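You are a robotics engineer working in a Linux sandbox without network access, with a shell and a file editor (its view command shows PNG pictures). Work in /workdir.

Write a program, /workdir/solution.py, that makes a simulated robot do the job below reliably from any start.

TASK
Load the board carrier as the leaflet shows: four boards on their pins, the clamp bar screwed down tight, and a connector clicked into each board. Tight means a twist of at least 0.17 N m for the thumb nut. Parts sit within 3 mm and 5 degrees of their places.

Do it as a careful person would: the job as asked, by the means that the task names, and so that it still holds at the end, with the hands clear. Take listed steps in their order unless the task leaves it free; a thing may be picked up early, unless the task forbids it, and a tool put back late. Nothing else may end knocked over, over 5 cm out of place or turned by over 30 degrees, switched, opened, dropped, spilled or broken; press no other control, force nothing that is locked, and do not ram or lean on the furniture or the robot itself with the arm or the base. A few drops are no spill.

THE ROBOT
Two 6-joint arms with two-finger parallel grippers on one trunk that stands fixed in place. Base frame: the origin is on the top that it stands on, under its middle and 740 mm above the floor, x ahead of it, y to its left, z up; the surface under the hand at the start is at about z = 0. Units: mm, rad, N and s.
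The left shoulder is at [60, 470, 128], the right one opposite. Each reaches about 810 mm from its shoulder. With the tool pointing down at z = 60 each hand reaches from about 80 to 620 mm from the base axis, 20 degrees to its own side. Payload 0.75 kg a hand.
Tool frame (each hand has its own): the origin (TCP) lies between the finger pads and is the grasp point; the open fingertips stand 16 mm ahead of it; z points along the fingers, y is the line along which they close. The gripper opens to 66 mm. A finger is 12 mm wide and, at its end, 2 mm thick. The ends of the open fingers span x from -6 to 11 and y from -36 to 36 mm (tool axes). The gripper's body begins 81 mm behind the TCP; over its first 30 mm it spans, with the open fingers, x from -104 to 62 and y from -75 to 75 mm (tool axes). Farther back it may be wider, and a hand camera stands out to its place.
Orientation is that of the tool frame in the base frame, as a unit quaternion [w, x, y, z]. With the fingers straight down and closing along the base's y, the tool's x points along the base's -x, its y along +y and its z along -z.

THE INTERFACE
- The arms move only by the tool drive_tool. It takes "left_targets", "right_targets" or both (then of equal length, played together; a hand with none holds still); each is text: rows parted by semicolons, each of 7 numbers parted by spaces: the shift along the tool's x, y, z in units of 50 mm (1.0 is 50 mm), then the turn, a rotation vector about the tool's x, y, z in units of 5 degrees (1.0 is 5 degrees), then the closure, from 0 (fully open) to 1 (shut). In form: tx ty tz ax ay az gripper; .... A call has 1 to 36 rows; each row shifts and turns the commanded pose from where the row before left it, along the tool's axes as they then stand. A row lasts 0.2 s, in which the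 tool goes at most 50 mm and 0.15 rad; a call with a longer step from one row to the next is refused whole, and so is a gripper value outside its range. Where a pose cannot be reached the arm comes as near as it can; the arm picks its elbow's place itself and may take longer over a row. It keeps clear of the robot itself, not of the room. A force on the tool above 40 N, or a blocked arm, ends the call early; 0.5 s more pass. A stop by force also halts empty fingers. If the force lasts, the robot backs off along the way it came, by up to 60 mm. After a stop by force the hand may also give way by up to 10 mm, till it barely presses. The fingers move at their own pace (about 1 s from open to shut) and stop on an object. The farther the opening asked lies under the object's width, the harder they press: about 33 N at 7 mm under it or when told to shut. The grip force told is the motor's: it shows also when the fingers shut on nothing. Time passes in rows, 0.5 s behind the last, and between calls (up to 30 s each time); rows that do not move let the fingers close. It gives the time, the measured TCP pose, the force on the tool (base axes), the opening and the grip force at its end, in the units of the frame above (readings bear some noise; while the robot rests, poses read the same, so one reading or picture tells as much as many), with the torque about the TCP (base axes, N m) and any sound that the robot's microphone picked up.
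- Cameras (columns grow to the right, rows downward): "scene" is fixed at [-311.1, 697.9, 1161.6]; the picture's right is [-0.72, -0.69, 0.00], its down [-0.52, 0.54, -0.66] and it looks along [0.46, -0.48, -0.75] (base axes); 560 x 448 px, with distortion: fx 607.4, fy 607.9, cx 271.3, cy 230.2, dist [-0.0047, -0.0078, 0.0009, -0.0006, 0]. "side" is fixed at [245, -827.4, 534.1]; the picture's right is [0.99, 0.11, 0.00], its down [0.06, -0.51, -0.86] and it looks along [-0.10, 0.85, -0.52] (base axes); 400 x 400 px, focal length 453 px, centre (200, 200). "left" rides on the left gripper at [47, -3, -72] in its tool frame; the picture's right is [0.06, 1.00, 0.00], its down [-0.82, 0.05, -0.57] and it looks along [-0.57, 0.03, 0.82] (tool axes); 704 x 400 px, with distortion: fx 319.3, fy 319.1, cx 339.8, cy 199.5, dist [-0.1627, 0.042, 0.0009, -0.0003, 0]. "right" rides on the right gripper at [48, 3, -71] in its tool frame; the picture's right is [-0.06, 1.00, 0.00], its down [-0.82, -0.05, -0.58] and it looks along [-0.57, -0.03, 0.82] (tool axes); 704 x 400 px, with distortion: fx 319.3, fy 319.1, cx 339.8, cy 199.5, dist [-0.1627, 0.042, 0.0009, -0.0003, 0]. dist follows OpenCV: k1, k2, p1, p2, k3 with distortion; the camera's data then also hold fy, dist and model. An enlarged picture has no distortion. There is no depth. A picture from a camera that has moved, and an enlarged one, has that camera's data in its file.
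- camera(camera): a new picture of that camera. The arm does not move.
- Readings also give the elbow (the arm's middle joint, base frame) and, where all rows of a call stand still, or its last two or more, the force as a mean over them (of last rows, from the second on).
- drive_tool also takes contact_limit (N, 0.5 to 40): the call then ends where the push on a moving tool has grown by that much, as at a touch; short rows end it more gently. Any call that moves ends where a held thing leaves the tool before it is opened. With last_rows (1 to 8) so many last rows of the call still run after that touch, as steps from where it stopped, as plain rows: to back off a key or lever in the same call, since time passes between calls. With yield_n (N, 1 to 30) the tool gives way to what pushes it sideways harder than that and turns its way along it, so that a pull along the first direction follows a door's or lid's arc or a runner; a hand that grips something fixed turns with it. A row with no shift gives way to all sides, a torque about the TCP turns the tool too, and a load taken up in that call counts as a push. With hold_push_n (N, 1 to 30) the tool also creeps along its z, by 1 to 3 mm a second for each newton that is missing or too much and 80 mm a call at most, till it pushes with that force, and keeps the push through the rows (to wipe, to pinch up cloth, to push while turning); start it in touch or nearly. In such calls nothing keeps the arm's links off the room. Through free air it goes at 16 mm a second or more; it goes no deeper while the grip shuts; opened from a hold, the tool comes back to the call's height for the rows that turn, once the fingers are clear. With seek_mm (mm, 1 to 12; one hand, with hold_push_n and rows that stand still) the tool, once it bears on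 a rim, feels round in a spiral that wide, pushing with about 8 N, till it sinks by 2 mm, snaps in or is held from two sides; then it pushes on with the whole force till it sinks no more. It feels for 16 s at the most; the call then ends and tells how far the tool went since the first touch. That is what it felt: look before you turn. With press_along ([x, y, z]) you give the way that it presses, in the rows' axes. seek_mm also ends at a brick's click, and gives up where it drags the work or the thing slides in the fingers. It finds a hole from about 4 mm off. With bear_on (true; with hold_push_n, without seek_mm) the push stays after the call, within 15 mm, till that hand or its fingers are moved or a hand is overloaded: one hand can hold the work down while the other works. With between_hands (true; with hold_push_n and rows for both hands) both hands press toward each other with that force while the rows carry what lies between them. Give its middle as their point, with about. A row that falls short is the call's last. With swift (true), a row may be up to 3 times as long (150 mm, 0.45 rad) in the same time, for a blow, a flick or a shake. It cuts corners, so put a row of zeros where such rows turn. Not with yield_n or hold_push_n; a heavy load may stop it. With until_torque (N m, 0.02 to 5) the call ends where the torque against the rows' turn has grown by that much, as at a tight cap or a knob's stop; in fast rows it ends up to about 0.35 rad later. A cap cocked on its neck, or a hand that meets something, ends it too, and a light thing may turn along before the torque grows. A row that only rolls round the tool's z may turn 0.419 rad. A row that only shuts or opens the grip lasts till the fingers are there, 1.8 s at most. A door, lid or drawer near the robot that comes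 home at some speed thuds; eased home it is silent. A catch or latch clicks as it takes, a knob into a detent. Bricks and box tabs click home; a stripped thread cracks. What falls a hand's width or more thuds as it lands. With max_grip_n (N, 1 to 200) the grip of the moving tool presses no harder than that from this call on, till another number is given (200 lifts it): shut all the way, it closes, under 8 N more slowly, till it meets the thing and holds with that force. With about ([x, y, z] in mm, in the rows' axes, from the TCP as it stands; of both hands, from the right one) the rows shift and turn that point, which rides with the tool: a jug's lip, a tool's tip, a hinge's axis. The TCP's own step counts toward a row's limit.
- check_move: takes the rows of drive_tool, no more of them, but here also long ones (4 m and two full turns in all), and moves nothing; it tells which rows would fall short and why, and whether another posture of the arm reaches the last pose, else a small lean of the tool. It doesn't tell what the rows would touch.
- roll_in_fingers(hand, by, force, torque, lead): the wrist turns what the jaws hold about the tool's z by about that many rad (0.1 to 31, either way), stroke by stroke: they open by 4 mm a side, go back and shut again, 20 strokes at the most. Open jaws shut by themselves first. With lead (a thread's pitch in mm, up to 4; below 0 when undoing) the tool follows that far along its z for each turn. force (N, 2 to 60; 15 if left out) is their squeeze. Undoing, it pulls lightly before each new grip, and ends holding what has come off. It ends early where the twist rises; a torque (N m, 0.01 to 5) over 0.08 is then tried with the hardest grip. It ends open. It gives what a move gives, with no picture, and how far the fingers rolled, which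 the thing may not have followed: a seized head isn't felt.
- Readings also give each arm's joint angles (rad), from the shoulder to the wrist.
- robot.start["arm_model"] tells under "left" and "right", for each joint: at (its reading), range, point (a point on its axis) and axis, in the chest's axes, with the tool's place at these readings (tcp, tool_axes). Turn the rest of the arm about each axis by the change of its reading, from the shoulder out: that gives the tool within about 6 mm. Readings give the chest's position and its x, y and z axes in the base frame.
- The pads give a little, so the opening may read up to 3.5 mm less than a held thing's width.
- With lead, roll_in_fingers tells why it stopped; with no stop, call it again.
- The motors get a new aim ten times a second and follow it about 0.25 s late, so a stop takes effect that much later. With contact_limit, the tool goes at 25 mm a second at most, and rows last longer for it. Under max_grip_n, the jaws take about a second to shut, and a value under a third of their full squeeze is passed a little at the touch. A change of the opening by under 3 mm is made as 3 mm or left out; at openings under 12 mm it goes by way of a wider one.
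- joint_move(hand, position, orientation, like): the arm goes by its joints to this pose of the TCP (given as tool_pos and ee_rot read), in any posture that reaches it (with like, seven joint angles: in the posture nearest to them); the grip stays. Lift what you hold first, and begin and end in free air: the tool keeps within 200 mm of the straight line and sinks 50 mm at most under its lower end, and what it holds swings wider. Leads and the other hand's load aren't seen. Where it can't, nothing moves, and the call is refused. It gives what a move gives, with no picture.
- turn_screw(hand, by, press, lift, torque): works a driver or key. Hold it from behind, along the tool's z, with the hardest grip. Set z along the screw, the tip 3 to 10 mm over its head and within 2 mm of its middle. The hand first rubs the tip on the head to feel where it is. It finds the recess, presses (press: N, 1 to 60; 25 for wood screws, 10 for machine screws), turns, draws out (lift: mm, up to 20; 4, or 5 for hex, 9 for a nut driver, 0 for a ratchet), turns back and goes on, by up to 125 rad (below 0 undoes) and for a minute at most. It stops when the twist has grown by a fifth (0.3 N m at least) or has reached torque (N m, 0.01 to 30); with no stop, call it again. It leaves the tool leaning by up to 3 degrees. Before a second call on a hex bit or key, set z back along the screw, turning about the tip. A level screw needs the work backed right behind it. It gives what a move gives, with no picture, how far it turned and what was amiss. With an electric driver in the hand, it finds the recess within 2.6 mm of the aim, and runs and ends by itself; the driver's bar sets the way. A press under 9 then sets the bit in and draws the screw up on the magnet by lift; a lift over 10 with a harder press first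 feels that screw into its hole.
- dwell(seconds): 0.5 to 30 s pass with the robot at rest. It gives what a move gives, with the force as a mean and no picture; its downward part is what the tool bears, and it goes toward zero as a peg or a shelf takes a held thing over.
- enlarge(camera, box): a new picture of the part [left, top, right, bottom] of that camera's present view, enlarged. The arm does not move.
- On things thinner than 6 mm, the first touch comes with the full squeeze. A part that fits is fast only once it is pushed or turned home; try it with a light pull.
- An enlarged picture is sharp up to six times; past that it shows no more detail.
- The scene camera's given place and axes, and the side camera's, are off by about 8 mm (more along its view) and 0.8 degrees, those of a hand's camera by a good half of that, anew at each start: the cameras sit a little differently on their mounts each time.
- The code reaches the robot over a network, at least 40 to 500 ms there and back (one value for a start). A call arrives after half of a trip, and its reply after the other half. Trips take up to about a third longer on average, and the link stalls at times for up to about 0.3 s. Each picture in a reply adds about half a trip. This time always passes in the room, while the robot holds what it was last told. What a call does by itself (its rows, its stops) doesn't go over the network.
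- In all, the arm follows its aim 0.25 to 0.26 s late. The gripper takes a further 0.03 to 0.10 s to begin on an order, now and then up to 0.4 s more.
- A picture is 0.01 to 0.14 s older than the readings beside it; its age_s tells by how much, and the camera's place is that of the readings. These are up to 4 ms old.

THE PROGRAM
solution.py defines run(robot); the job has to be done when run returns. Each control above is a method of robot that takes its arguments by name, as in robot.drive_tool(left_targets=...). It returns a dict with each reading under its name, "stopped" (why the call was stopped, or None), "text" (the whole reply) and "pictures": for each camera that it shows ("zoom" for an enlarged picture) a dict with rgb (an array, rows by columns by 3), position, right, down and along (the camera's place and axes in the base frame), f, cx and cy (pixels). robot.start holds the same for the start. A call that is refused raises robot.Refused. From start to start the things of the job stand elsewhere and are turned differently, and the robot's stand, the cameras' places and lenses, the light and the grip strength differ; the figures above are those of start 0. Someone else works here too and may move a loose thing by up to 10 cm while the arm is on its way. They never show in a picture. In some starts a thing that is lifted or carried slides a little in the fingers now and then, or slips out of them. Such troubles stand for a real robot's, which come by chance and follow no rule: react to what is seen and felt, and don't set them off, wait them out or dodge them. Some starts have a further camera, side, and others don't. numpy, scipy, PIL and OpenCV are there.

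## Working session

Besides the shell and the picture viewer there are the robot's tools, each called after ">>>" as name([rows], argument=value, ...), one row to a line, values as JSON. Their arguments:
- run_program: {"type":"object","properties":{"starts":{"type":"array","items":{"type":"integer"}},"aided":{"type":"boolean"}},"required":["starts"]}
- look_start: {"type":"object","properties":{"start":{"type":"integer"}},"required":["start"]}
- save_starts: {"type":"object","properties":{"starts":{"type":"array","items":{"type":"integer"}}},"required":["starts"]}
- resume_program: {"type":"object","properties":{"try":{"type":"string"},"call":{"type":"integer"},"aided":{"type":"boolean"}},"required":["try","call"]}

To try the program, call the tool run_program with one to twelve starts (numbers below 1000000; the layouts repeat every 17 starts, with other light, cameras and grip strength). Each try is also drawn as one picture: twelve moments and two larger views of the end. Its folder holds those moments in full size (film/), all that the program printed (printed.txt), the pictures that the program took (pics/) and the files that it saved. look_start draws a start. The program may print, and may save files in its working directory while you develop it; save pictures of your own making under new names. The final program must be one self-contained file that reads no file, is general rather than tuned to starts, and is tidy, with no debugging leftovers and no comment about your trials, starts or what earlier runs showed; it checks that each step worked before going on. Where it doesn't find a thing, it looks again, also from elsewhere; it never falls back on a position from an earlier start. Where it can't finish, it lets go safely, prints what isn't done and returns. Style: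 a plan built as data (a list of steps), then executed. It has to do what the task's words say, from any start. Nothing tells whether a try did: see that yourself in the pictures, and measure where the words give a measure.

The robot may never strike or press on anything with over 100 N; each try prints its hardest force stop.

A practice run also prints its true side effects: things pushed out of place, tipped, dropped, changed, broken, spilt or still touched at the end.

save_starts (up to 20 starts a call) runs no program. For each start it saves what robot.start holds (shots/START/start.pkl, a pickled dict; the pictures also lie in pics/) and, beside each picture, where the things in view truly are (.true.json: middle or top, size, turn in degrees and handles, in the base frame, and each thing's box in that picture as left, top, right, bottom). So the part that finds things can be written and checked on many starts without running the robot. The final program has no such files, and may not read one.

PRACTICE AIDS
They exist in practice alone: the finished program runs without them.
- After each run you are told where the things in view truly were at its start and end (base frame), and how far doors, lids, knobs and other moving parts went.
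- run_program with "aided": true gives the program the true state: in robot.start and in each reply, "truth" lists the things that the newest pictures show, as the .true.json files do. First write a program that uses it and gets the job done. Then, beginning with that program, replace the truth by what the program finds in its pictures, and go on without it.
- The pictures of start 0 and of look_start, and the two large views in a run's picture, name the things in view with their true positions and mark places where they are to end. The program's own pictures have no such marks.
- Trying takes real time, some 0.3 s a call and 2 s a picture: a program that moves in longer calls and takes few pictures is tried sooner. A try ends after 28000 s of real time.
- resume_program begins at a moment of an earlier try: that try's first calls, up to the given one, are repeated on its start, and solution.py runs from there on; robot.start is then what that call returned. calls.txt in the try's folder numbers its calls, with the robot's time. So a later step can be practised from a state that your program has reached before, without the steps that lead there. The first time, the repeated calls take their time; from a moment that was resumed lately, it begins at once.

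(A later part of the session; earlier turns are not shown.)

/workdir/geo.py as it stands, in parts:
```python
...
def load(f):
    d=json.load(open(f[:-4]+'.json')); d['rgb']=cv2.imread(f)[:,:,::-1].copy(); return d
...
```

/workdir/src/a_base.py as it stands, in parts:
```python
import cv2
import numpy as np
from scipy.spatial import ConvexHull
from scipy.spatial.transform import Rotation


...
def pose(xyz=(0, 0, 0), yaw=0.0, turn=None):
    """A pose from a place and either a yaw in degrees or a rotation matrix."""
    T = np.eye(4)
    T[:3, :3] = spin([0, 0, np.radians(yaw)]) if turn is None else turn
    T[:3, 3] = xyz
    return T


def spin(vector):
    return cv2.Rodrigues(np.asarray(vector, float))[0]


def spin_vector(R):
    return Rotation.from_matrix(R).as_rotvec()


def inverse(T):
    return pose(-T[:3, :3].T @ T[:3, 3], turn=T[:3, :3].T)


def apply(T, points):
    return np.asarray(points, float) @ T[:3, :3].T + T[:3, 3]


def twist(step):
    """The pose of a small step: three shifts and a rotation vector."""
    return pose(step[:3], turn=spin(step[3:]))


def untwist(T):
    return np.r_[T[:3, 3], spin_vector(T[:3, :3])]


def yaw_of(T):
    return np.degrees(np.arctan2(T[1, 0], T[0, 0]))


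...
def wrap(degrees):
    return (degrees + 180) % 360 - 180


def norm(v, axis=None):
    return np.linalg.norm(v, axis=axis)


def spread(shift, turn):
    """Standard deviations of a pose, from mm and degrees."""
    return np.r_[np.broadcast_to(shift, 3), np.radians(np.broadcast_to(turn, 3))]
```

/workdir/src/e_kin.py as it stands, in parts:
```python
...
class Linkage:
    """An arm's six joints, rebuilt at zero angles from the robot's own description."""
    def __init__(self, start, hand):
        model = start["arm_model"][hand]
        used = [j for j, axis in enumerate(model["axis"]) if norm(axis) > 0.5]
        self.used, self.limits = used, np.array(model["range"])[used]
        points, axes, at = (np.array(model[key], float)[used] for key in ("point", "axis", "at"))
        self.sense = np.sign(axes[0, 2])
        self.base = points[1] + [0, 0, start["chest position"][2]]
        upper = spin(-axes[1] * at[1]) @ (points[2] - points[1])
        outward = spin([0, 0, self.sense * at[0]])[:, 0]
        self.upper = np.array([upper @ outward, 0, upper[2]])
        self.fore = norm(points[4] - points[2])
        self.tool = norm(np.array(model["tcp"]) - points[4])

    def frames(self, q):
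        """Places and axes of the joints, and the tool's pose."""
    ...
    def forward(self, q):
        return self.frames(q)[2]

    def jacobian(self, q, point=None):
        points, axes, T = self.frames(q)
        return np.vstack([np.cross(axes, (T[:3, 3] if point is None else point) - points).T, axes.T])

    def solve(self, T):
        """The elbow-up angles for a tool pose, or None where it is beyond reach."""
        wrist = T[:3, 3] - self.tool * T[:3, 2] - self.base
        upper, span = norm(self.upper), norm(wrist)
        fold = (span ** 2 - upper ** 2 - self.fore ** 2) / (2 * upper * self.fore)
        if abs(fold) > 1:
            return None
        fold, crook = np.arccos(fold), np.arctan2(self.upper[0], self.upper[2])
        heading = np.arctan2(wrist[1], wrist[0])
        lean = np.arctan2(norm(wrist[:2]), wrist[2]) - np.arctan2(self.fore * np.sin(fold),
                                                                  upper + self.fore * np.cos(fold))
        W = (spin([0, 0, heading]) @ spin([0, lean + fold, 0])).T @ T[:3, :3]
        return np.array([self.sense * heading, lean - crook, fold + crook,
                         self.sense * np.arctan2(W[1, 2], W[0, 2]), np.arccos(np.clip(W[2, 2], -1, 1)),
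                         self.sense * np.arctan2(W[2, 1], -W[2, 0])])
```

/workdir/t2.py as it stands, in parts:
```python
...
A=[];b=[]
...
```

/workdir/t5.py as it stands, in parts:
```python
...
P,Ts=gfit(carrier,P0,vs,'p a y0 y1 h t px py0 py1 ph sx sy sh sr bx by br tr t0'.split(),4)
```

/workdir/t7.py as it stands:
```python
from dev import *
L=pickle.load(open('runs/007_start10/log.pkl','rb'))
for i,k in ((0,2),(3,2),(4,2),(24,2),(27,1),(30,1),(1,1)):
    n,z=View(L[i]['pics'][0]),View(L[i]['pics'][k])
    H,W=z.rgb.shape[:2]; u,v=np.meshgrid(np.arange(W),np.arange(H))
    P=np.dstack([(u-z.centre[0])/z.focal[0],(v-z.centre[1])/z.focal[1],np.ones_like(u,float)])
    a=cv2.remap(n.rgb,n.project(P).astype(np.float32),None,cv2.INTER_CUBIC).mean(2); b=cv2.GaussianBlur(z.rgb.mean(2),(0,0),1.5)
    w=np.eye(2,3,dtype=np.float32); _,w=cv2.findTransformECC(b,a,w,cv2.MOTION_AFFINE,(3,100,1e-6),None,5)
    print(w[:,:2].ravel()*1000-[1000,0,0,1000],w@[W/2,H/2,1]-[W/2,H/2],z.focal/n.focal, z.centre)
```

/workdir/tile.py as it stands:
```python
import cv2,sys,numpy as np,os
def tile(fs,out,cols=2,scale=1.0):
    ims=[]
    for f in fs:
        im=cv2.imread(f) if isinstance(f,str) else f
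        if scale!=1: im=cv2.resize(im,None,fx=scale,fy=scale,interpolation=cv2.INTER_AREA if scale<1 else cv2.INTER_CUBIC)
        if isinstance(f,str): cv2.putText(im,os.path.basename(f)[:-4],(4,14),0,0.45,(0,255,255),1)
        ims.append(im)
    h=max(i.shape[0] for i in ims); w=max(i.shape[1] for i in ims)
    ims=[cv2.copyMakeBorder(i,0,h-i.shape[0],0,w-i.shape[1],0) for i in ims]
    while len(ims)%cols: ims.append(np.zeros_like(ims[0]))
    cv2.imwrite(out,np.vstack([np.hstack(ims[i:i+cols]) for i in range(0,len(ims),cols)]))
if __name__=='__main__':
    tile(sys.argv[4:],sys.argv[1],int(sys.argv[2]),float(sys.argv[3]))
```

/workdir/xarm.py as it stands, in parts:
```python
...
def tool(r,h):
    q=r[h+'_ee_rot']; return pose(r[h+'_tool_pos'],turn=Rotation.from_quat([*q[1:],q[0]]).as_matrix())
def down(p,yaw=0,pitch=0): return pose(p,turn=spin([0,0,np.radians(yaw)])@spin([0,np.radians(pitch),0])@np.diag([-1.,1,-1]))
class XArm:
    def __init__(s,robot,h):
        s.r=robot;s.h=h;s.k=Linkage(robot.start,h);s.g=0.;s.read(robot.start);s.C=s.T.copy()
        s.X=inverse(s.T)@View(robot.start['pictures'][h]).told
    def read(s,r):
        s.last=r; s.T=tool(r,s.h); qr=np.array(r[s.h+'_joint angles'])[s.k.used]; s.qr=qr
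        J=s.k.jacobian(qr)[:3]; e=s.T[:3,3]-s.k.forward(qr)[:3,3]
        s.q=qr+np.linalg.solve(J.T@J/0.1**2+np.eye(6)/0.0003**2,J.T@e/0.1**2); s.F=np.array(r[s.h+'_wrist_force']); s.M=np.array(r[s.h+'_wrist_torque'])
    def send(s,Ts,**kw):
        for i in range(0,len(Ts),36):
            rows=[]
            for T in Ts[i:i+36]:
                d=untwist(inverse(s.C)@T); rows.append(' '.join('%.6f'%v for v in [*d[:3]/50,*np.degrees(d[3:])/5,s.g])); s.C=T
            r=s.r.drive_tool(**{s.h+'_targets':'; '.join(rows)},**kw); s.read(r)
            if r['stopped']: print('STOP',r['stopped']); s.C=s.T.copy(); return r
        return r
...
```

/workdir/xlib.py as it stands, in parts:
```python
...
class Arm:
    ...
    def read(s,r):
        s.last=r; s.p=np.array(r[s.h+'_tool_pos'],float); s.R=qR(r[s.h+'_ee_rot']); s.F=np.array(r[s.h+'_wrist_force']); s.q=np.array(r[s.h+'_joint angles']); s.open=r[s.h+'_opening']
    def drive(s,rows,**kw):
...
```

```bash
cd /workdir; mkdir -p old; cp -r src old/src0; cp t*.py g_*.py gfit.py geo.py kin.py xarm.py xlib.py old/; rm -f t1.py t2.py t3.py t4.py t5.py t6.py t7.py geo.py kin.py xlib.py g_car.py g_board.py fits_*.pkl
python3 - <<'E'
s=open('/workdir/src/a_base.py').read()
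s=s.replace('''import cv2
import numpy as np
from scipy.spatial import ConvexHull
from scipy.spatial.transform import Rotation
''','''import itertools

import cv2
import numpy as np
from scipy.spatial import ConvexHull
from scipy.spatial.transform import Rotation

UP = np.array([0, 0, 1.0])
DOWNWARD = np.diag([-1.0, 1, -1])


class Setback(Exception):
    """A step did not come out as it should."""
''')
s+='''

def raised(T, mm):
    return pose(mm * UP) @ T


def turned(T, yaw):
    """The pose turned about the vertical through its own origin."""
    return pose(T[:3, 3], turn=spin(np.radians(yaw) * UP) @ T[:3, :3])


def apart(A, B):
    """The shift and the turn, in base axes, that lead from one pose to another."""
    return np.r_[B[:3, 3] - A[:3, 3], spin_vector(B[:3, :3] @ A[:3, :3].T)]


def nudged(T, step):
    """The pose shifted and turned about its own origin, in base axes."""
    return pose(T[:3, 3] + step[:3], turn=spin(step[3:]) @ T[:3, :3])
'''
s=s.replace('''def twist(step):
    """The pose of a small step: three shifts and a rotation vector."""
    return pose(step[:3], turn=spin(step[3:]))


def untwist(T):
    return np.r_[T[:3, 3], spin_vector(T[:3, :3])]
''','''def twist(step):
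    """The pose of a small step: three shifts and a rotation vector."""
    return pose(step[:3], turn=spin(step[3:]))


def untwist(T):
    return np.r_[T[:3, 3], spin_vector(T[:3, :3])]
''')
open('/workdir/src/a_base.py','w').write(s)
E
cat > src/b_shape.py <<'E'


# ---------------------------------------------------------------- shapes

def block(x, y, z, bevel=0.0):
    """Corners of a box with the given spans and bevelled edges."""
    return np.array([[x[i] + bevel * (1 - 2 * i) * (axis != 0), y[j] + bevel * (1 - 2 * j) * (axis != 1),
                      z[k] + bevel * (1 - 2 * k) * (axis != 2)]
                     for i in (0, 1) for j in (0, 1) for k in (0, 1) for axis in range(3 if bevel else 1)], float)


def ring(x, y, z, radius, sides=24):
    a = np.arange(sides) * 2 * np.pi / sides
    return np.c_[x + radius * np.cos(a), y + radius * np.sin(a), np.full(sides, float(z))]


def rod(x, y, *levels, sides=24):
    """Corners of an upright round solid from (height, radius) pairs."""
    return np.vstack([ring(x, y, z, radius, sides) for z, radius in levels])


def edge_rows(a, b, n1, n2, step):
    """Points along an edge, each with the edge's direction, its two faces' normals and its length."""
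    length = norm(b - a)
    count = max(1, int(round(length / step)))
    points = a + (np.arange(count)[:, None] + 0.5) / count * (b - a)
    return np.c_[points, np.tile(np.r_[(b - a) / length, n1, n2, length / count], (count, 1))]


class Shape:
    """Convex solids and flat marks, as points along their edges and as things that hide or block."""

    def __init__(self, solids=(), marks=(), step=2.0):
        self.solids, self.planes, rows = list(solids), [], [np.zeros((0, 13))]
        for corners in solids:
            hull = ConvexHull(corners)
            self.planes.append(np.unique(hull.equations.round(4), axis=0))
            for i, face in enumerate(hull.simplices):
                for k, j in enumerate(hull.neighbors[i]):
                    n1, n2 = hull.equations[i, :3], hull.equations[j, :3]
                    if j > i and n1 @ n2 < 0.9999:
                        rows.append(edge_rows(*corners[np.delete(face, k)], n1, n2, step))
        for loop in marks:
            rows += [edge_rows(a, b, UP, UP, step) for a, b in zip(loop, np.roll(loop, -1, axis=0))]
        self.rows = np.vstack(rows)

    @property
    def corners(self):
        return np.vstack(self.solids)

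    def moved(self, T):
        shape, R = Shape(), T[:3, :3]
        shape.solids = [apply(T, s) for s in self.solids]
        shape.planes = [np.c_[p[:, :3] @ R.T, p[:, 3] - p[:, :3] @ R.T @ T[:3, 3]] for p in self.planes]
        shape.rows = np.c_[apply(T, self.rows[:, :3]),
                           (self.rows[:, 3:12].reshape(-1, 3) @ R.T).reshape(-1, 9), self.rows[:, 12]]
        return shape

    def __add__(self, other):
        shape = Shape()
        shape.solids, shape.planes = self.solids + other.solids, self.planes + other.planes
        shape.rows = np.vstack([self.rows, other.rows])
        return shape

    def hides(self, eye, points, grow=-0.1):
        """Which of the points lie behind or inside a solid, as seen from the eye."""
        hidden = np.zeros(len(points), bool)
        rays = points - eye
        unit = rays / norm(rays, 1)[:, None]
        for corners, planes in zip(self.solids, self.planes):
            middle = corners.mean(0) - eye
            radius = norm(corners - eye - middle, 1).max() + abs(grow)
            near = np.flatnonzero(middle @ middle - (unit @ middle) ** 2 < radius ** 2)
            rate = rays[near] @ planes[:, :3].T
            rate[np.abs(rate) < 1e-9] = 1e-9
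            at = (grow - planes[:, 3] - planes[:, :3] @ eye) / rate
            enter = np.where(rate < 0, at, 0).max(1, initial=0)
            hidden[near] |= enter < np.where(rate > 0, at, 1).min(1, initial=1)
        return hidden

    def edges(self, eye):
        """The edge points that show from the eye, as rows of point, direction and length."""
        rows = self.rows
        rays = eye - rows[:, :3]
        faces = [(rays * rows[:, k:k + 3]).sum(1) > 0 for k in (6, 9)]
        bend = (rows[:, 6:9] * rows[:, 9:12]).sum(1)
        rounded = (bend > 0.9) & (bend < 0.9999)
        rows = rows[np.where(rounded, faces[0] ^ faces[1], faces[0] | faces[1])]
        return rows[~self.hides(eye, rows[:, :3])][:, [0, 1, 2, 3, 4, 5, 12]]


class Bulk:
    """A shape made ready for quick questions about room."""

    def __init__(self, shape):
        self.planes = shape.planes
        self.points = np.vstack([shape.rows[:, :3], shape.corners])
        self.low, self.high = (np.array([pick(s, 0) for s in shape.solids]) for pick in (np.min, np.max))

    def distance(self, points, most):
        """How near the points come to the solids, up to the given distance."""
        points = points[np.all((points > self.low.min(0) - most) & (points < self.high.max(0) + most), 1)]
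        if len(points):
            near = np.all((self.low < points.max(0) + most) & (self.high > points.min(0) - most), 1)
            for k in np.flatnonzero(near):
                box = np.maximum(self.low[k] - points, points - self.high[k]).max(1)
                close = box < most
                faces = (points[close] @ self.planes[k][:, :3].T + self.planes[k][:, 3]).max(1)
                most = np.maximum(faces, box[close]).min(initial=most)
        return most

    def gap(self, other, T, most):
        """The gap to another bulk at the pose T, up to the given width."""
        return other.distance(apply(inverse(T), self.points), self.distance(apply(T, other.points), most))
E
cat > src/c_view.py <<'E'


# ---------------------------------------------------------------- pictures

class View:
    """One picture with its lens, its camera's pose and the solids that may hide things in it."""

    def __init__(self, picture):
        self.rgb = picture["rgb"].astype(np.float32)
        self.size = np.array(self.rgb.shape[1::-1])
        self.focal = np.array([picture["f"], picture.get("fy", picture["f"])])
        self.centre = np.array([picture["cx"], picture["cy"]]) - 0.5
        self.dist = np.array(picture.get("dist", np.zeros(5)), float)
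        axes = np.array([picture["right"], picture["down"], picture["along"]]).T
        self.told = pose(picture["position"], turn=Rotation.from_matrix(axes).as_matrix())
        self.tone = cv2.GaussianBlur(np.sqrt(self.rgb + 12) * 16, (0, 0), 0.7)
        self.camera, self.screen, self.maps = self.told, Shape(), {}

    @property
    def eye(self):
        return self.camera[:3, 3]

    def depth(self, points):
        return (points - self.eye) @ self.camera[:3, 2]

    def project(self, points):
        local = (points - self.eye) @ self.camera[:3, :3]
        depth = np.maximum(local[..., 2], 1e-3)
        x, y = np.clip(local[..., 0] / depth, -3, 3), np.clip(local[..., 1] / depth, -3, 3)
        k1, k2, p1, p2 = self.dist[:4]
        r = x * x + y * y
        s = 1 + k1 * r + k2 * r * r
        bent = np.stack([x * s + 2 * p1 * x * y + p2 * (r + 2 * x * x),
                         y * s + p1 * (r + 2 * y * y) + 2 * p2 * x * y], -1)
        return bent * self.focal + self.centre

    def inside(self, pixels, margin=2):
        return np.all((pixels > margin) & (pixels < self.size - 1 - margin), axis=-1)

    def shows(self, points, grow=0.0):
        shown = self.inside(self.project(points), 3) & (self.depth(points) > 20)
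        shown[shown] = ~self.screen.hides(self.eye, points[shown], grow)
        return shown

    def sample(self, image, pixels):
        return cv2.remap(image, pixels.astype(np.float32), None, cv2.INTER_LINEAR, borderMode=cv2.BORDER_REPLICATE)

    def edges(self, shape, T):
        """The shape's edge points that show in this picture, in the shape's frame."""
        rows = shape.edges(apply(inverse(T), self.eye))
        return rows[self.shows(apply(T, rows[:, :3]))]

    def across(self, rows, T):
        """Pixels of edge points, their unit normals, and the pixels per mm along the edge."""
        pixels = self.project(apply(T, rows[:, :3]))
        along = (self.project(apply(T, rows[:, :3] + 0.1 * rows[:, 3:6])) - pixels) * 10
        scale = np.maximum(norm(along, 1), 1e-6)
        return pixels, along[:, ::-1] * [-1, 1] / scale[:, None], scale

    def steps(self, pixels, normals, reach):
        """Strength of the picture's steps at whole-pixel offsets along the normals."""
        offsets = np.arange(-reach - 2, reach + 3)
        line = pixels[:, None] + normals[:, None] * offsets[:, None]
        side = (normals[:, ::-1] * [1.5, -1.5])[:, None]
        tone = sum(self.sample(self.tone, line + k * side) for k in (-1, 0, 1)) / 3
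        return norm(tone[:, 2:] - tone[:, :-2], 2) / np.sqrt(3)

    def match(self, pixels, normals, reach):
        """For each edge point, the offset in pixels to the step that suits it best, and its strength."""
        power = self.steps(pixels, normals, reach)
        before, mid, after = power[:, :-2], power[:, 1:-1], power[:, 2:]
        peak = (mid > before) & (mid >= after)
        offsets = np.arange(-reach, reach + 1) + np.where(
            peak, 0.5 * (before - after) / np.minimum(before - 2 * mid + after, -1e-6), 0)
        merit = peak * mid / (mid + 25) * np.exp(-0.5 * (offsets / (0.6 * reach)) ** 2)
        pick = np.arange(len(pixels)), merit.argmax(1)
        return offsets[pick], (mid * peak)[pick]

    def edge_maps(self, shrink):
        """How sure an edge lies near each pixel of the shrunk picture, for eight directions of its normal."""
        if shrink not in self.maps:
            tone = cv2.resize(self.tone, None, fx=1 / shrink, fy=1 / shrink, interpolation=cv2.INTER_AREA)
            tone = cv2.GaussianBlur(tone, (0, 0), 0.7)
            gx, gy = (cv2.Sobel(tone, -1, *d, ksize=3) / 4 for d in ((1, 0), (0, 1)))
            xx, xy, yy = (gx * gx).mean(2), (gx * gy).mean(2), (gy * gy).mean(2)
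            maps = []
            for angle in np.arange(8) * np.pi / 8:
                c, s = np.cos(angle), np.sin(angle)
                power = c * c * xx + 2 * c * s * xy + s * s * yy
                sure = ((power / (xx + yy + 1e-3)) ** 3 * power / (power + 64)).astype(np.float32)
                sure = cv2.GaussianBlur(cv2.dilate(sure, np.ones((3, 3), np.uint8)), (0, 0), 1)
                maps.append(sure - 0.5 * cv2.blur(sure, (19, 19)))
            self.maps[shrink] = maps
        return self.maps[shrink]

    def search(self, shape, guesses, reach_mm, grain_mm, keep, normal=None):
        """The poses that suit the picture best, from the guesses slid across the normal or the line of sight."""
        middle, best, shown = shape.rows[:, :3].mean(0), [], None
        for T in guesses:
            if shown is None or norm(apart(shown, T)[3:]) > 0.25:
                rows, shown = self.edges(shape, T), T
                rows = rows[::1 + len(rows) // 300]
            pixels, normals, scale = self.across(rows, T)
            ok = self.inside(pixels)
            if ok.sum() < 12:
                continue
            centre = apply(T, rows[ok, :3].mean(0))
            if not best:
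                per_mm = self.focal[0] / self.depth(centre)
                shrink = max(1, round(grain_mm * per_mm))
                reach = int(np.clip(reach_mm * per_mm / shrink, 2, 90))
                maps = [cv2.copyMakeBorder(m, *[reach + 1] * 4, cv2.BORDER_CONSTANT) for m in self.edge_maps(shrink)]
            bins = np.round(np.arctan2(normals[:, 1], normals[:, 0]) * 8 / np.pi).astype(int) % 8
            weights = (rows[:, 6] * scale)[ok]
            score = np.zeros((2 * reach + 1, 2 * reach + 1), np.float32)
            for (x, y), b, w in zip(((pixels[ok] + 0.5) / shrink).astype(int) + 1, bins[ok], weights / weights.sum()):
                score += np.float32(w) * maps[b][y:y + 2 * reach + 1, x:x + 2 * reach + 1]
            slope = (self.project(centre + np.eye(3)) - self.project(centre)).T / shrink
            slope = np.vstack([slope, centre - self.eye if normal is None else normal])
            for _ in range(2):
                y, x = np.unravel_index(score.argmax(), score.shape)
                best.append((score[y, x], pose(np.linalg.solve(slope, [x - reach, y - reach, 0])) @ T))
                score[max(y - 3, 0):y + 4, max(x - 3, 0):x + 4] = -1
        best.sort(key=lambda item: -item[0])
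        return [T for _, T in best[:keep]]


class Fit:
    """A shape's pose, what the edges alone tell of it, and the share and length of edges found and looked for."""

    def __init__(self, T, information=np.zeros((6, 6)), found=0.0, length=0.0):
        self.T, self.information, self.found, self.length = T, information, found, length


def fit_edges(views, shape, guess, doubt, reach_mm=(2, 1.2, 0.7, 0.5), start=None):
    """Pull a shape's edges onto the steps in pictures; doubt is the guess's spread in the shape's own axes."""
    T, prior = guess if start is None else start, np.diag(doubt ** -2.0)
    for stage, mm in enumerate(reach_mm):
        if stage in (0, len(reach_mm) - 2):
            shown = [(view, view.edges(shape, T)) for view in views]
        parts = []
        for view, rows in shown:
            if len(rows) < 12:
                continue
            points = apply(T, rows[:, :3])
            per_mm = view.focal[0] / np.median(view.depth(points))
            reach = int(np.clip(round(mm * per_mm), 2, 30))
            pixels, normals, scale = view.across(rows, T)
            offsets, power = view.match(pixels, normals, reach)
            slope = np.stack([((view.project(points + 0.1 * T[:3, k]) - pixels) * normals).sum(1) * 10
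                              for k in range(3)], 1)
            seen = rows[:, 6] * np.minimum(1, scale / per_mm)
            sigma = np.hypot(0.35, 0.06 * per_mm)
            parts.append(np.c_[slope, np.cross(rows[:, :3], slope), offsets, power ** 2 / (power ** 2 + 36),
                               seen, np.full(len(rows), sigma), np.full(len(rows), max(0.3 * reach, 1.5 * sigma))])
        if not parts:
            return Fit(T)
        data = np.vstack(parts)
        J, (offsets, strength, seen, sigma, width) = data[:, :6], data[:, 6:].T
        off, step = untwist(inverse(guess) @ T), np.zeros(6)
        for _ in range(5):
            agree = strength / (1 + ((offsets - J @ step) / width) ** 2) ** 2
            weight = agree * seen / 6 / np.maximum(sigma, width / 1.5) ** 2
            information = J.T @ (J * weight[:, None])
            step = np.linalg.solve(information + prior, J.T @ (weight * offsets) - prior @ off)
        T = T @ twist(step)
    found = (strength * seen * (np.abs(offsets - J @ step) < 2.2 * sigma)).sum() / seen.sum()
    return Fit(T, information, found, seen.sum())


def best_fit(view, shape, guesses, doubt, reach_mm, grain_mm=0.7, keep=4, normal=None):
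    """Search round the guesses, fit the likeliest poses and give the best one."""
    fits = [Fit(guesses[0])]
    for start in view.search(shape, guesses, reach_mm, grain_mm, keep, normal):
        guess = min(guesses, key=lambda T: norm(apart(T, start)[3:]) + 1e-4 * norm(apart(T, start)[:3]))
        reaches = [mm for mm in (4 * grain_mm, 2.5 * grain_mm, 1.5 * grain_mm) if mm > 0.8] + [0.7, 0.5]
        fits.append(fit_edges([view], shape, guess, doubt, reaches, start))
    return max(fits, key=lambda fit: fit.found)
E
sed -i 's/        middle, best, shown = shape.rows\[:, :3\].mean(0), \[\], None/        best, shown = [], None/' src/c_view.py
cat > src/d_parts.py <<'E'


# ---------------------------------------------------------------- the gripper and the parts

FULL_OPENING = 66.0
PAD_TOP, BAR_LEVEL = 32.1, 42.9
PADS = (-90, -30, 30, 90)
PINS = ((-18, -23), (18, -1))
STUDS = ((-132, 12), (132, 12))
SOCKET = (0, -14, 1.6)


def finger_corners(opening, side, grow=0.0):
    corners = np.array([[8.1, 0, 14.5], [-1.8, 0, 14.6], [8.1, 1.7, 14.5], [-1.8, 1.7, 14.6],
                        [20.1, 4.8, -40.8], [17.9, 24.9, -36.2], [-23.9, 6.3, -44.6], [-23.9, 26, -44.6]])
    corners += grow * np.sign(corners - [3, 1, 0])
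    return (corners + [0, opening / 2, 0]) * [1, side, 1]


def knuckle_corners(opening, side):
    return (block((-25, 31), (4, 30), (-81, -42)) + [0, opening / 2, 0]) * [1, side, 1]


def finger_outline(opening):
    """The edges of the fingers that stand out against the bench in the hand's own camera."""
    shape, facing = Shape(), np.array([0.6, 0, -0.8])
    for side in (-1, 1):
        c = finger_corners(opening, side)
        shape.rows = np.vstack([shape.rows] + [edge_rows(c[a], c[b], facing, facing, 1.0)
                                               for a, b in ((2, 5), (0, 1), (0, 2), (1, 6))])
    return shape


def finger_screen(opening):
    """What the fingers hide from the hand's own camera."""
    return Shape([solid for side in (-1, 1)
                  for solid in (finger_corners(opening, side, 0.6), knuckle_corners(opening, side))], step=100)


def gripper_bulk(opening):
    """The room that a gripper takes, with its camera and wrist."""
    tips = [(block((-6, 9), (0, 2), (15, 16)) + [0, opening / 2, 0]) * [1, side, 1] for side in (-1, 1)]
    fingers = [np.vstack([finger_corners(opening, side), tip]) for side, tip in zip((-1, 1), tips)]
    body = [block((-104, 62), (-75, 75), (-115, -81)), block((-115, 70), (-60, 60), (-215, -115)),
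            block((25, 70), (-24, 24), (-90, -60))] + [knuckle_corners(opening, side) for side in (-1, 1)]
    return Shape(fingers, step=4) + Shape(body, step=10)


def robot_bulk():
    """The trunk and the feet of the arms."""
    pole = np.vstack([ring(0, 0, 60, 42, 8), ring(-150, 0, 500, 42, 8)])
    feet = [rod(60, y, (0, r), (z, r), sides=8) for y in (-470, 470) for z, r in ((25, 120), (170, 75))]
    return Shape([rod(0, 0, (0, 60), (45, 60), sides=12), pole] + feet, step=12)


def leaflet_bulk(half_width):
    """A standing leaflet, with room to spare; the middle of its front foot is the origin, x points back."""
    section = ((-8, 0), (205, 0), (92, 278), (110, 278))
    return Shape([np.array([[x, y, z] for x, z in section for y in (-half_width, half_width)], float)], step=12)


class Kind:
    """What is known of a kind of part: its edges, the room it takes and how it may be held.

    A grip is the point between the pads, the axis along which they close, the width there and
    how far ahead of the TCP that point lies. The part looks the same after each of its turns.
    """

    def __init__(self, name, shape, bulk, grips=(), turns=(0,), level=0.0, entry=0.0):
        self.name, self.shape, self.bulk = name, shape, Shape(bulk, step=4)
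        self.grips, self.turns, self.level, self.entry = grips, turns, level, entry


def make_carrier():
    plate = [block((-150, 150), (-55, 55), (2, 8), 0.9), block((-150, 150), (-55, 55), (8, 24), 1.4)]
    pads = [block((x - 20.55, x + 20.55), (-25.55, 23.55), (23.2, PAD_TOP), 0.8) for x in PADS]
    pins = [rod(x + a, b, (PAD_TOP, 1.5), (34.9, 1.5), (37.1, 0.7), sides=16) for x in PADS for a, b in PINS]
    spacers = [rod(x, y, (24, 6), (BAR_LEVEL - 0.8, 6), (BAR_LEVEL, 5.2)) for x, y in STUDS]
    studs = [rod(x, y, (BAR_LEVEL, 3.05), (61.5, 3.05), (63, 2)) for x, y in STUDS]
    shape = Shape(plate + pads + pins + spacers + studs, [ring(x, -40, 24, 5) for x in (-135, 135)], 1.5)
    bulk = [block((-150, 150), (-55, 55), (0, 24))]
    bulk += [block((x - 20.5, x + 20.5), (-25.5, 23.5), (24, PAD_TOP)) for x in PADS]
    bulk += [rod(x, y, (24, r), (z, r), sides=8) for x, y in STUDS for z, r in ((BAR_LEVEL, 6), (63, 3.2))]
    return Kind("carrier", shape, bulk)


def make_board():
    plate, can = block((-22, 22), (-27, 27), (0, 1.65)), block((-13, 13), (4, 20), (1, 10.65), 0.6)
    walls = [block(x, y, (1.65, 5.6)) for x, y in (
        ((-14.4, -12.3), (-22.4, -5.6)), ((12.3, 14.4), (-22.4, -5.6)), ((-14.4, 14.4), (-7.7, -5.6)),
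        ((-14.4, 3), (-22.4, -20.3)), ((7.2, 14.4), (-22.4, -20.3)))]
    chips = [block((-19.6, -13.6), (8, 16), (1.65, 2.35)), block((15.5, 19.5), (11, 17), (1.65, 2.3))]
    holes = [ring(x, y, 1.65, r) for x, y in PINS for r in (1.9, 2.95)]
    bulk = [plate, block((-13, 13), (4, 20), (0, 10.7)), block((-14.4, 14.4), (-22.4, -5.6), (0, 5.6))]
    grips = [((0, -8, 0.8), 0, 44, 10.5), ((0, 0, 0.8), 1, 54, 10.5)]
    return Kind("board", Shape([plate, can] + walls + chips, holes, 1.0), bulk, grips, level=12, entry=5)


def make_bar():
    body = block((-145, 145), (-8, 8), (0, 10))
    shape = Shape([body], [ring(x, 0, 10, 3.4) for x, _ in STUDS], 1.5)
    return Kind("bar", shape, [body], [((0, 0, 5), 1, 16, 8)], (0, 180), level=12, entry=63 - BAR_LEVEL)


def make_nut():
    shape = Shape([rod(0, 0, (0, 7), (4, 7)), rod(0, 0, (4, 12), (14, 12), sides=48)], [ring(0, 0, 14, 3)], 1.0)
    bulk = [rod(0, 0, (0, 12), (14, 12), sides=12)]
    return Kind("nut", shape, bulk, [((0, 0, 9), 1, 24, 9.5)], range(0, 360, 20), entry=10.1)


def make_connector():
    body, key = block((-12, 12), (-6, 6), (0, 13.5), 0.6), block((3.6, 6.7), (-8.2, -6), (0, 5))
    flex, head = block((-10.7, -0.7), (-0.2, 0.2), (13.5, 31.5)), block((-10.7, -0.7), (-2, 2), (31.5, 38))
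    bulk = [block((-12, 12), (-8.2, 6), (0, 13.5)), block((-11, 0), (-2.5, 2.5), (13.5, 38))]
    grips = [((0, 0, 10), 1, 12, 11.5), ((0, 0, 10), 0, 24, 11.5)]
    return Kind("connector", Shape([body, key, flex, head], step=0.7), bulk, grips, entry=4)


CARRIER, BOARD, BAR, NUT, CONNECTOR = make_carrier(), make_board(), make_bar(), make_nut(), make_connector()


class Thing:
    """A part and where it is: on the bench, or at a pose of its own on the carrier or in a hand."""

    def __init__(self, kind, T):
        self.kind = kind
        self.put(T)

    def put(self, T, parent=None):
        self.parent, self.local = parent, T if parent is None else inverse(parent.T) @ T

    @property
    def T(self):
        return self.local if self.parent is None else self.parent.T @ self.local
E
python3 - <<'E'
s=open('/workdir/src/e_kin.py').read()
print(s[:200])
E
cat > src/f_hand.py <<'E'


# ---------------------------------------------------------------- a hand and its camera

class Hand:
    """One arm. Its poses are true ones: the readings, mended by the joints' offsets."""

    def __init__(self, robot, name):
        self.robot, self.name, self.linkage = robot, name, Linkage(robot.start, name)
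        self.offsets, self.closure = np.zeros(6), 0.0
        self.read(robot.start)
        self.aim, self.aim_known = self.linkage.forward(self.angles), False
        self.plain = View(robot.start["pictures"][name])
        self.told_mount = self.mount = inverse(self.aim) @ self.plain.told

    def read(self, reply):
        """Take in the readings; the tool's place is told more finely than the angles, and sharpens them."""
        angles = np.array(reply[self.name + "_joint angles"])[self.linkage.used]
        J = self.linkage.jacobian(angles)[:3]
        miss = reply[self.name + "_tool_pos"] - self.linkage.forward(angles)[:3, 3]
        self.angles = angles + np.linalg.solve(J.T @ J + 1e5 * np.eye(6), J.T @ miss)
        self.opening, self.reply = reply[self.name + "_opening"], reply

    @property
    def T(self):
        return self.linkage.forward(self.angles + self.offsets)

    def solve(self, T, fold=0.3):
        """The readings at which the tool has this pose, or None; the elbow keeps at least that fold."""
        angles = self.linkage.solve(T)
        if angles is not None:
            angles = angles - self.offsets
            angles[5] = np.radians(wrap(np.degrees(angles[5])))
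            room = np.minimum(angles - self.linkage.limits[:, 0], self.linkage.limits[:, 1] - angles)
            if room.min() > 0.08 and angles[2] > self.linkage.crook + fold and angles[4] > 0.3:
                return angles
        return None

    def aim_for(self, T):
        angles = self.solve(T, 0.15)
        if angles is None:
            raise Setback(f"the {self.name} hand does not reach there")
        return self.linkage.forward(angles)

    def play(self, aims, **options):
        """Run through commanded poses, one row each."""
        for first in range(0, len(aims), 36):
            rows = []
            for aim in aims[first:first + 36]:
                step, self.aim = untwist(inverse(self.aim) @ aim), aim
                rows.append(" ".join(f"{v:.6f}" for v in (*step[:3] / 50, *np.degrees(step[3:]) / 5, self.closure)))
            self.read(self.robot.drive_tool(**{self.name + "_targets": "; ".join(rows)}, **options))
            lag = apart(self.linkage.forward(self.angles), self.aim)
            if self.reply["stopped"] or "hold_push_n" in options or norm(lag[:3]) > 45 or norm(lag[3:]) > 0.15:
                self.forget_aim()
                if self.reply["stopped"] and not options:
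                    raise Setback(f"the {self.name} hand was stopped: {self.reply['stopped']}")
                return

    def forget_aim(self):
        self.aim, self.aim_known = self.linkage.forward(self.angles), False

    def renew_aim(self):
        """After a call that chose its own way, set the commanded pose outright."""
        if not self.aim_known:
            self.aim = raised(self.linkage.forward(self.angles), 3)
            x, y, z, w = Rotation.from_matrix(self.aim[:3, :3]).as_quat()
            try:
                self.read(self.robot.joint_move(hand=self.name, position=list(self.aim[:3, 3]),
                                                orientation=[w, x, y, z], like=self.reply[self.name + "_joint angles"]))
                self.aim_known = True
            except self.robot.Refused:
                self.forget_aim()

    def shift(self, by, step=3.0, turn=(0, 0, 0), sway=(), **options):
        """Move the commanded pose in short rows; sway is a list of offsets laid over them."""
        count = max(1, int(np.ceil(max(norm(by) / step, norm(turn) / 0.05))), len(sway))
        sway = list(sway) + [np.zeros(3)] * (count - len(sway))
        aims = [nudged(self.aim, np.r_[by, turn] * (k + 1) / count + np.r_[sway[k], 0, 0, 0]) for k in range(count)]
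        if self.linkage.solve(aims[-1]) is None:
            raise Setback(f"the {self.name} hand does not reach there")
        self.play(aims, **options)

    def open_to(self, opening, **options):
        self.closure = float(np.clip(1 - opening / FULL_OPENING, 0, 1))
        self.play([self.aim], **options)

    def sideways(self):
        """The way the tool goes when only the first joint turns."""
        way = np.cross(UP, self.aim[:3, 3] - self.linkage.base)
        return way / norm(way)

    def miss(self, goal, point=(0, 0, 0)):
        return apply(goal, point) - apply(self.T, point)

    def rise(self, mm, step=4.0):
        """Lift the tool straight up by about that much, whatever friction holds it back."""
        goal = raised(self.T, mm)
        self.shift((mm + 4) * UP, step)
        for _ in range(3):
            if self.miss(goal)[2] > 2:
                self.shift((self.miss(goal)[2] + 1) * UP, step)

    def face(self, goal, within):
        """Turn the tool to the goal's axes, to within so many degrees about each base axis."""
        for _ in range(4):
            if np.all(np.abs(np.degrees(apart(self.T, goal)[3:])) < within):
                break
            turn = apart(self.linkage.forward(self.angles), self.aim_for(pose(self.T[:3, 3], turn=goal[:3, :3])))
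            self.shift(turn[:3], turn=turn[3:])

    def glide(self, goal, point=(0, 0, 0), within=0.5):
        """Bring a point of the tool down onto its goal in ever shorter steps, so that friction holds steady.

        The first joint has no part in going down; a fading sway leaves it in the middle of its play.
        """
        for _ in range(16):
            miss = self.miss(goal, point)
            aside, above = norm(miss[:2]), -miss[2]
            if aside < within and abs(above) < 1:
                return True
            if above < -1:
                self.rise(4 - above)
                continue
            drop = 0.6 * above if aside < max(within, 0.3 * above) else 0.3 * above
            side = self.sideways()
            sway = [side * mm for mm in np.repeat([3, -2.5, 2, -1.6, 1.2, -0.7, 0], 2)]
            self.shift(np.r_[0.8 * miss[:2], -drop - 0.4 * (above > 1)], max(0.7, drop / 5),
                       sway=sway if abs(miss @ side) > 0.7 * within and above > 0 and self.free else ())
        return norm(self.miss(goal, point)) < within + 1

    def snap(self, around=None, margin=3.0):
        """A picture from the hand's camera, enlarged round the given points if there are any."""
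        if around is None:
            picture = self.robot.camera(camera=self.name)["pictures"][self.name]
        else:
            self.plain.camera = self.T @ self.mount
            pixels = self.plain.project(around)
            grow = margin * self.plain.focal[0] / max(self.plain.depth(around).min(), 40)
            low, high = pixels.min(0) - grow, pixels.max(0) + grow
            half = np.maximum((high - low) / 2, self.plain.size / 12)
            middle = np.clip((low + high) / 2, self.plain.size / 12, self.plain.size * 11 / 12)
            box = np.r_[np.maximum(middle - half, 0), np.minimum(middle + half, self.plain.size)]
            picture = self.robot.enlarge(camera=self.name, box=[int(v) for v in box])["pictures"]["zoom"]
        view = View(picture)
        view.hand, view.opening = self, self.opening
        view.angles = self.linkage.solve(view.told @ inverse(self.told_mount))
        self.locate(view)
        return view

    def locate(self, view):
        """Give a picture the camera pose that the present offsets and mount imply."""
        view.tool = self.linkage.forward(view.angles + self.offsets)
        view.camera = view.tool @ self.mount
        view.screen = view.fingers = finger_screen(view.opening).moved(view.tool)

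    def find_mount(self, views):
        """Find how the camera sits on the hand from where the open fingers show."""
        outline, fits = finger_outline(FULL_OPENING), []
        for view in views:
            view.camera, view.screen = self.told_mount, Shape()
            guesses = [pose(self.told_mount[:3, 2] * mm) for mm in (0, -3, 3, -6, 6, -9, 9, -12, 12)]
            fits.append(best_fit(view, outline, guesses, spread(8, 0.5), 13, 0.4))
        best = max(fit.found for fit in fits)
        if best < 0.6:
            raise Setback(f"the {self.name} camera does not show the fingers")
        error = np.median([untwist(fit.T) for fit in fits if fit.found > best - 0.1], axis=0)
        self.mount = inverse(twist(error)) @ self.told_mount
E
python3 - <<'E'
s=open('/workdir/src/e_kin.py').read()
s=s.replace("        self.tool = norm(np.array(model[\"tcp\"]) - points[4])\n","        self.tool = norm(np.array(model[\"tcp\"]) - points[4])\n        self.crook = np.arctan2(self.upper[0], self.upper[2])\n")
s=s.replace("        fold, crook = np.arccos(fold), np.arctan2(self.upper[0], self.upper[2])\n","        fold = np.arccos(fold)\n").replace("lean - crook, fold + crook","lean - self.crook, fold + self.crook")
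open('/workdir/src/e_kin.py','w').write(s)
E
cat > dev.py <<'E'
import sys,json,glob,pickle,os,time
def loadsrc(names,g):
    for n in names: exec(compile(open(n).read(),n,'exec'),g)
loadsrc(sorted(glob.glob('/workdir/src/*.py')),globals())
from tile import tile
np.set_printoptions(precision=2,suppress=True,linewidth=200)
DEG=np.array([1,1,1,57.3,57.3,57.3])
def loadpic(f):
    d=json.load(open(f[:-4]+'.json')); d['rgb']=cv2.imread(f)[:,:,::-1].copy(); return d
def draw(view,items,scale=1,gain=1.0,im=None,first=0):
    if im is None:
        im=(255*np.clip(view.rgb[:,:,::-1]/255,0,1)**(1/gain)).astype(np.uint8).copy()
        if scale!=1: im=cv2.resize(im,None,fx=scale,fy=scale,interpolation=cv2.INTER_CUBIC)
    for k,(shape,T) in enumerate(items):
        rows=view.edges(shape,T)
        if len(rows)==0: continue
        px=view.project(apply(T,rows[:,:3]))
        for p in (px+0.5)*scale-0.5:
            x,y=int(round(p[0])),int(round(p[1]))
            im[max(y,0):y+2,max(x,0):x+2]=[(0,0,255),(0,255,0),(255,0,255),(0,255,255)][(k+first)%4]
    return im
E
python3 - <<'E'
import sys; sys.path.insert(0,'/workdir')
from dev import *
st=pickle.load(open('/workdir/shots/0/start.pkl','rb')); k=Linkage(st,'right'); print(k.upper,k.fore,k.tool,k.crook,k.base,k.sense)
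class R: pass
for i in range(17):
    R.start=pickle.load(open(f'/workdir/shots/{i}/start.pkl','rb')); o=[]
    for th in json.load(open(f'/workdir/shots/{i}/pics/000_scene.true.json'))['things']:
        if th['name']=='board carrier':
            W=pose([*th['centre'][:2],0],th['yaw']); P=apply(W,[[-132,12,0],[-90,-8,0],[-30,-8,0],[0,12,0],[30,-8,0],[90,-8,0],[132,12,0]])
            print(i,th['centre'][:2],th['yaw'],'L',norm(P[:,:2]-[60,470],1).round(),'R',norm(P[:,:2]-[60,-470],1).round())
E
```

```text
# ---------------------------------------------------------------- kinematics

class Linkage:
    """An arm's six joints, rebuilt at zero angles from the robot's own description."""

    def __init__
[ 59.55   0.   300.01] 300.03201495840403 199.72007911073936 0.1959426558545918 [  60.  -470.   128.2] 1.0
0 [252.0, -47.0] -91.0 L [437. 465. 521. 556. 577. 634. 680.] R [592. 546. 489. 469. 434. 380. 354.]
1 [302.0, -3.0] -93.0 L [430. 451. 501. 537. 554. 607. 654.] R [653. 606. 550. 531. 495. 442. 416.]
2 [323.0, -3.0] -88.0 L [435. 459. 511. 547. 565. 620. 666.] R [658. 611. 558. 542. 506. 457. 437.]
3 [245.0, -33.0] 79.0 L [647. 618. 566. 530. 515. 466. 421.] R [343. 389. 447. 472. 506. 564. 602.]
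4 [249.0, 14.0] -98.0 L [394. 414. 464. 500. 516. 570. 616.] R [651. 606. 547. 522. 489. 430. 396.]
5 [180.0, 32.0] 107.0 L [586. 544. 484. 455. 424. 364. 323.] R [400. 446. 495. 510. 546. 599. 629.]
6 [188.0, -33.0] 107.0 L [651. 609. 549. 520. 489. 429. 388.] R [344. 389. 435. 449. 485. 537. 565.]
7 [217.0, 47.0] -126.0 L [405. 401. 428. 461. 462. 501. 544.] R [663. 628. 571. 537. 515. 459. 413.]
8 [145.0, -199.0] 105.0 L [807. 763. 703. 676. 644. 584. 546.] R [177. 219. 264. 278. 314. 367. 397.]
9 [180.0, -194.0] 156.0 L [766. 723. 686. 685. 652. 621. 621.] R [317. 321. 310. 289. 311. 323. 319.]
10 [281.0, -25.0] -90.0 L [431. 458. 511. 547. 567. 623. 669.] R [622. 576. 521. 502. 466. 414. 390.]
11 [296.0, -1.0] -93.0 L [425. 446. 497. 533. 549. 603. 650.] R [652. 606. 550. 530. 494. 440. 414.]
12 [243.0, -18.0] -89.0 L [405. 434. 490. 525. 547. 604. 650.] R [615. 569. 512. 492. 457. 403. 376.]
13 [290.0, -24.0] 77.0 L [648. 623. 574. 538. 527. 483. 439.] R [372. 418. 475. 499. 533. 591. 628.]
14 [256.0, -47.0] -90.0 L [438. 467. 522. 557. 578. 635. 682.] R [593. 546. 490. 471. 436. 382. 358.]
15 [207.0, -26.0] 135.0 L [641. 595. 540. 523. 487. 436. 414.] R [413. 442. 462. 457. 489. 521. 531.]
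16 [214.0, -145.0] -103.0 L [527. 551. 604. 640. 657. 712. 759.] R [491. 447. 387. 362. 329. 270. 237.]
```

```bash
cd /workdir; sed -i 's/ and above > 0 and self.free else ())/ and above > 0 else ())/' src/f_hand.py
cat > src/g_bench.py <<'E'


# ---------------------------------------------------------------- the bench: what stands where, and ways through it

def attitude(T):
    """A tool pose's lean from straight down, as a level rotation vector, and its yaw in degrees."""
    axis = np.cross(-UP, T[:3, 2])
    lean = axis * np.arctan2(norm(axis), -T[2, 2]) / max(norm(axis), 1e-9)
    return lean, yaw_of(spin(-lean) @ T[:3, :3] @ DOWNWARD)


def pointing(xyz, yaw=0.0, pitch=0.0):
    """A tool pose with the fingers down; with a pitch they point back, against the camera's look."""
    return pose(xyz, turn=spin(np.radians(yaw) * UP) @ spin([0, np.radians(pitch), 0]) @ DOWNWARD)


def way_through(places, start, goal, winding):
    """Tool poses, a row apart, through the places; the tool turns between the second and the last but one."""
    (lean0, yaw0), (lean1, yaw1) = attitude(start), attitude(goal)
    sweep = wrap(yaw1 - yaw0) + winding
    turn = np.radians(abs(sweep)) + norm(lean1 - lean0)
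    shares = np.r_[0, np.linspace(0, 1, len(places) - 2), 1]
    way = []
    for a, b, share0, share1 in zip(places, places[1:], shares, shares[1:]):
        count = int(np.ceil(max(norm(b - a) / 18, (share1 - share0) * turn / 0.1) - 0.01))
        for part in (np.arange(count) + 1) / max(count, 1):
            share = share0 + part * (share1 - share0)
            lean, yaw = lean0 + share * (lean1 - lean0), yaw0 + share * sweep
            way.append(pose(a + part * (b - a), turn=spin(lean) @ spin(np.radians(yaw) * UP) @ DOWNWARD))
    return way or [goal]


class Bench:
    """The hands, the parts and the fixtures, as far as they are known."""

    def __init__(self, robot):
        self.robot, self.hands = robot, [Hand(robot, "left"), Hand(robot, "right")]
        self.things, self.carrier, self.sightings = [], None, []
        self.robot_bulk, self.leaflets = robot_bulk(), leaflet_bulk(900).moved(pose((410, 0, 0)))
        self.grippers = {}

    def other(self, hand):
        return self.hands[hand is self.hands[0]]

    def load(self, hand):
        return next((thing for thing in self.things if thing.parent is hand), None)

    def gripper(self, opening):
        opening = round(opening)
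        if opening not in self.grippers:
            shape = gripper_bulk(opening)
            self.grippers[opening] = shape, Bulk(shape)
        return self.grippers[opening]

    def room(self, without=(), hand=None):
        """All that stands in the way: fixtures and parts and, for a given hand, the other one."""
        shape = self.robot_bulk + self.leaflets
        for thing in self.things:
            if thing not in without:
                shape += thing.kind.bulk.moved(thing.T)
        if hand:
            shape += self.gripper(FULL_OPENING)[0].moved(self.other(hand).T)
        return Bulk(shape)

    @staticmethod
    def gap(room, body, T, most):
        return min(room.gap(body, T, most), apply(T, body.points)[:, 2].min())

    def route(self, hand, goal):
        """A way to the goal within reach and clear of everything: as low and as straight as may be."""
        start, load = hand.T, self.load(hand)
        shape, body = self.gripper(hand.opening)
        if load:
            body = Bulk(shape + load.kind.bulk.moved(load.local))
        room = self.room([load], hand)
        ends = [(T[:3, 3], self.gap(room, body, T, 15) - 2) for T in (start, goal)]
        base, floor = hand.linkage.base, max(start[2, 3], goal[2, 3])

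        def above(T, height):
            place = np.r_[T[:2, 3], height]
            while hand.solve(pose(place, turn=T[:3, :3])) is None and norm((place - base)[:2]) > 300:
                place[:2] += 0.03 * (base - place)[:2]
            return place

        def passable(way):
            angles = hand.angles
            for T in way:
                before, angles = angles, hand.solve(T, 0.2)
                if angles is None or np.abs(angles - before).max() > 0.8:
                    return False
            return all(self.gap(room, body, T, 15) >= min(13, *(gap + 0.2 * norm(T[:3, 3] - place)
                                                                 for place, gap in ends)) for T in way)

        for height in [floor] + [z for z in (80, 110, 150, 200, 260, 320) if z > floor + 10]:
            a, b = above(start, height), above(goal, height)
            middle = (a + b) / 2
            outward = np.r_[(middle - base)[:2], 0] / norm((middle - base)[:2])
            inner = np.r_[base[:2], height] + 330 * outward
            for between, winding in itertools.product(([], [inner], [inner, inner]), (0, 360, -360)):
                way = way_through([start[:3, 3], a, *between, b, goal[:3, 3]], start, goal, winding)
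                if passable(way):
                    return way
        raise Setback(f"no clear way for the {hand.name} hand")

    def travel(self, hand, goal):
        """Take a hand to the goal; the other one makes room first."""
        if abs(self.other(hand).T[1, 3]) < 200 + max(0.0, -np.sign(hand.linkage.base[1]) * goal[1, 3] + 120) \
                and not np.array_equal(goal, self.rest(hand)):
            self.travel(self.other(hand), self.rest(self.other(hand)))
        hand.renew_aim()
        hand.play([hand.aim_for(T) for T in self.route(hand, goal)])

    @staticmethod
    def rest(hand):
        return pointing((270, 0.9 * hand.linkage.base[1], 220))
E
cat > solution.py <<'E'
import sys; sys.path.insert(0,'/workdir')
from dev import *
def run(robot):
    b=Bench(robot); out=[]; t=time.time()
    for h in sorted(b.hands,key=lambda h:abs(h.T[1,3]),reverse=True)[::-1]: b.travel(h,b.rest(h))
    for h in b.hands:
        s=np.sign(h.linkage.base[1])
        for x,p in ((130,15),(260,0),(330,-15)):
            b.travel(h,pointing((x,s*240,300),0,p)); v=h.snap(); v.hand=h.name; v.maps={}; out.append(dict(v.__dict__,rgb=v.rgb.astype(np.uint8),tone=None,screen=None,fingers=None))
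        b.travel(h,b.rest(h))
    pickle.dump(dict(views=out,start=robot.start),open('log.pkl','wb')); print(time.time()-t)
E
```

```text
(no output)
```

>>> run_program(starts=[6], aided=true)

```text
start 6: the program ran to its end; ended at 37 s after 18 calls; force stops 0; side effects: none; picture: runs/012_start6/film.png
truly, at the start (base frame, mm): board carrier middle [188.0, -33.0, 31.0], turned 107.0 degrees; sensor board middle [290.0, 287.0, 17.0], turned -94.0 degrees; sensor board middle [283.0, 213.0, 17.0], turned -99.0 degrees; sensor board middle [374.0, 279.0, 17.0], turned -97.0 degrees; sensor board middle [367.0, 205.0, 17.0], turned -93.0 degrees; clamp bar middle [348.0, -94.0, 17.0], turned -75.0 degrees; sensor connector middle [342.0, -289.0, 19.0], turned 103.0 degrees; sensor connector middle [234.0, -268.0, 19.0], turned 61.0 degrees; sensor connector middle [283.0, -310.0, 19.0], turned 36.0 degrees; sensor connector middle [217.0, -391.0, 19.0], turned 77.0 degrees; thumb nut middle [432.0, -207.0, 7.0], turned -180.0 degrees; thumb nut middle [442.0, -281.0, 7.0], turned -135.0 degrees; bar rest middle [348.0, -94.0, 6.0], turned -75.0 degrees; board rest middle [328.0, 246.0, 6.0], turned -96.0 degrees; carrier leaflet middle [621.0, -46.0, 133.0], turned -90.0 degrees
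truly, at the end (base frame, mm): board carrier middle [188.0, -33.0, 31.0], turned 107.0 degrees; sensor board middle [290.0, 287.0, 17.0], turned -94.0 degrees; sensor board middle [283.0, 213.0, 17.0], turned -99.0 degrees; sensor board middle [374.0, 279.0, 17.0], turned -97.0 degrees; sensor board middle [367.0, 205.0, 17.0], turned -93.0 degrees; clamp bar middle [348.0, -94.0, 17.0], turned -75.0 degrees; sensor connector middle [342.0, -289.0, 19.0], turned 103.0 degrees; sensor connector middle [234.0, -268.0, 19.0], turned 61.0 degrees; sensor connector middle [283.0, -310.0, 19.0], turned 36.0 degrees; sensor connector middle [217.0, -391.0, 19.0], turned 77.0 degrees; thumb nut middle [432.0, -207.0, 7.0], turned -180.0 degrees; thumb nut middle [442.0, -281.0, 7.0], turned -135.0 degrees; red scrap tray middle [315.0, 460.0, 15.0], turned -90.0 degrees; board rest middle [328.0, 246.0, 6.0], turned -96.0 degrees; scorched sensor plug middle [414.0, 630.0, 19.0], turned -84.0 degrees; bar rest middle [348.0, -94.0, 6.0], turned -75.0 degrees
36.95177125930786
```

```bash
cd /workdir; python3 tile.py v/a.png 3 0.9 $(ls runs/012_start6/pics/*.png | grep -v 000_); cat runs/012_start6/calls.txt | cut -c1-110
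```

```text
1 0.8 s joint_move
2 6.5 s drive_tool
3 7.3 s joint_move
4 11.1 s drive_tool
5 15.3 s drive_tool
6 15.4 s camera
7 17.9 s drive_tool
8 18.0 s camera
9 19.9 s drive_tool
10 20.0 s camera
11 23.9 s drive_tool
12 28.1 s drive_tool
13 28.2 s camera
14 30.7 s drive_tool
15 30.8 s camera
16 32.6 s drive_tool
17 32.7 s camera
18 36.6 s drive_tool
```

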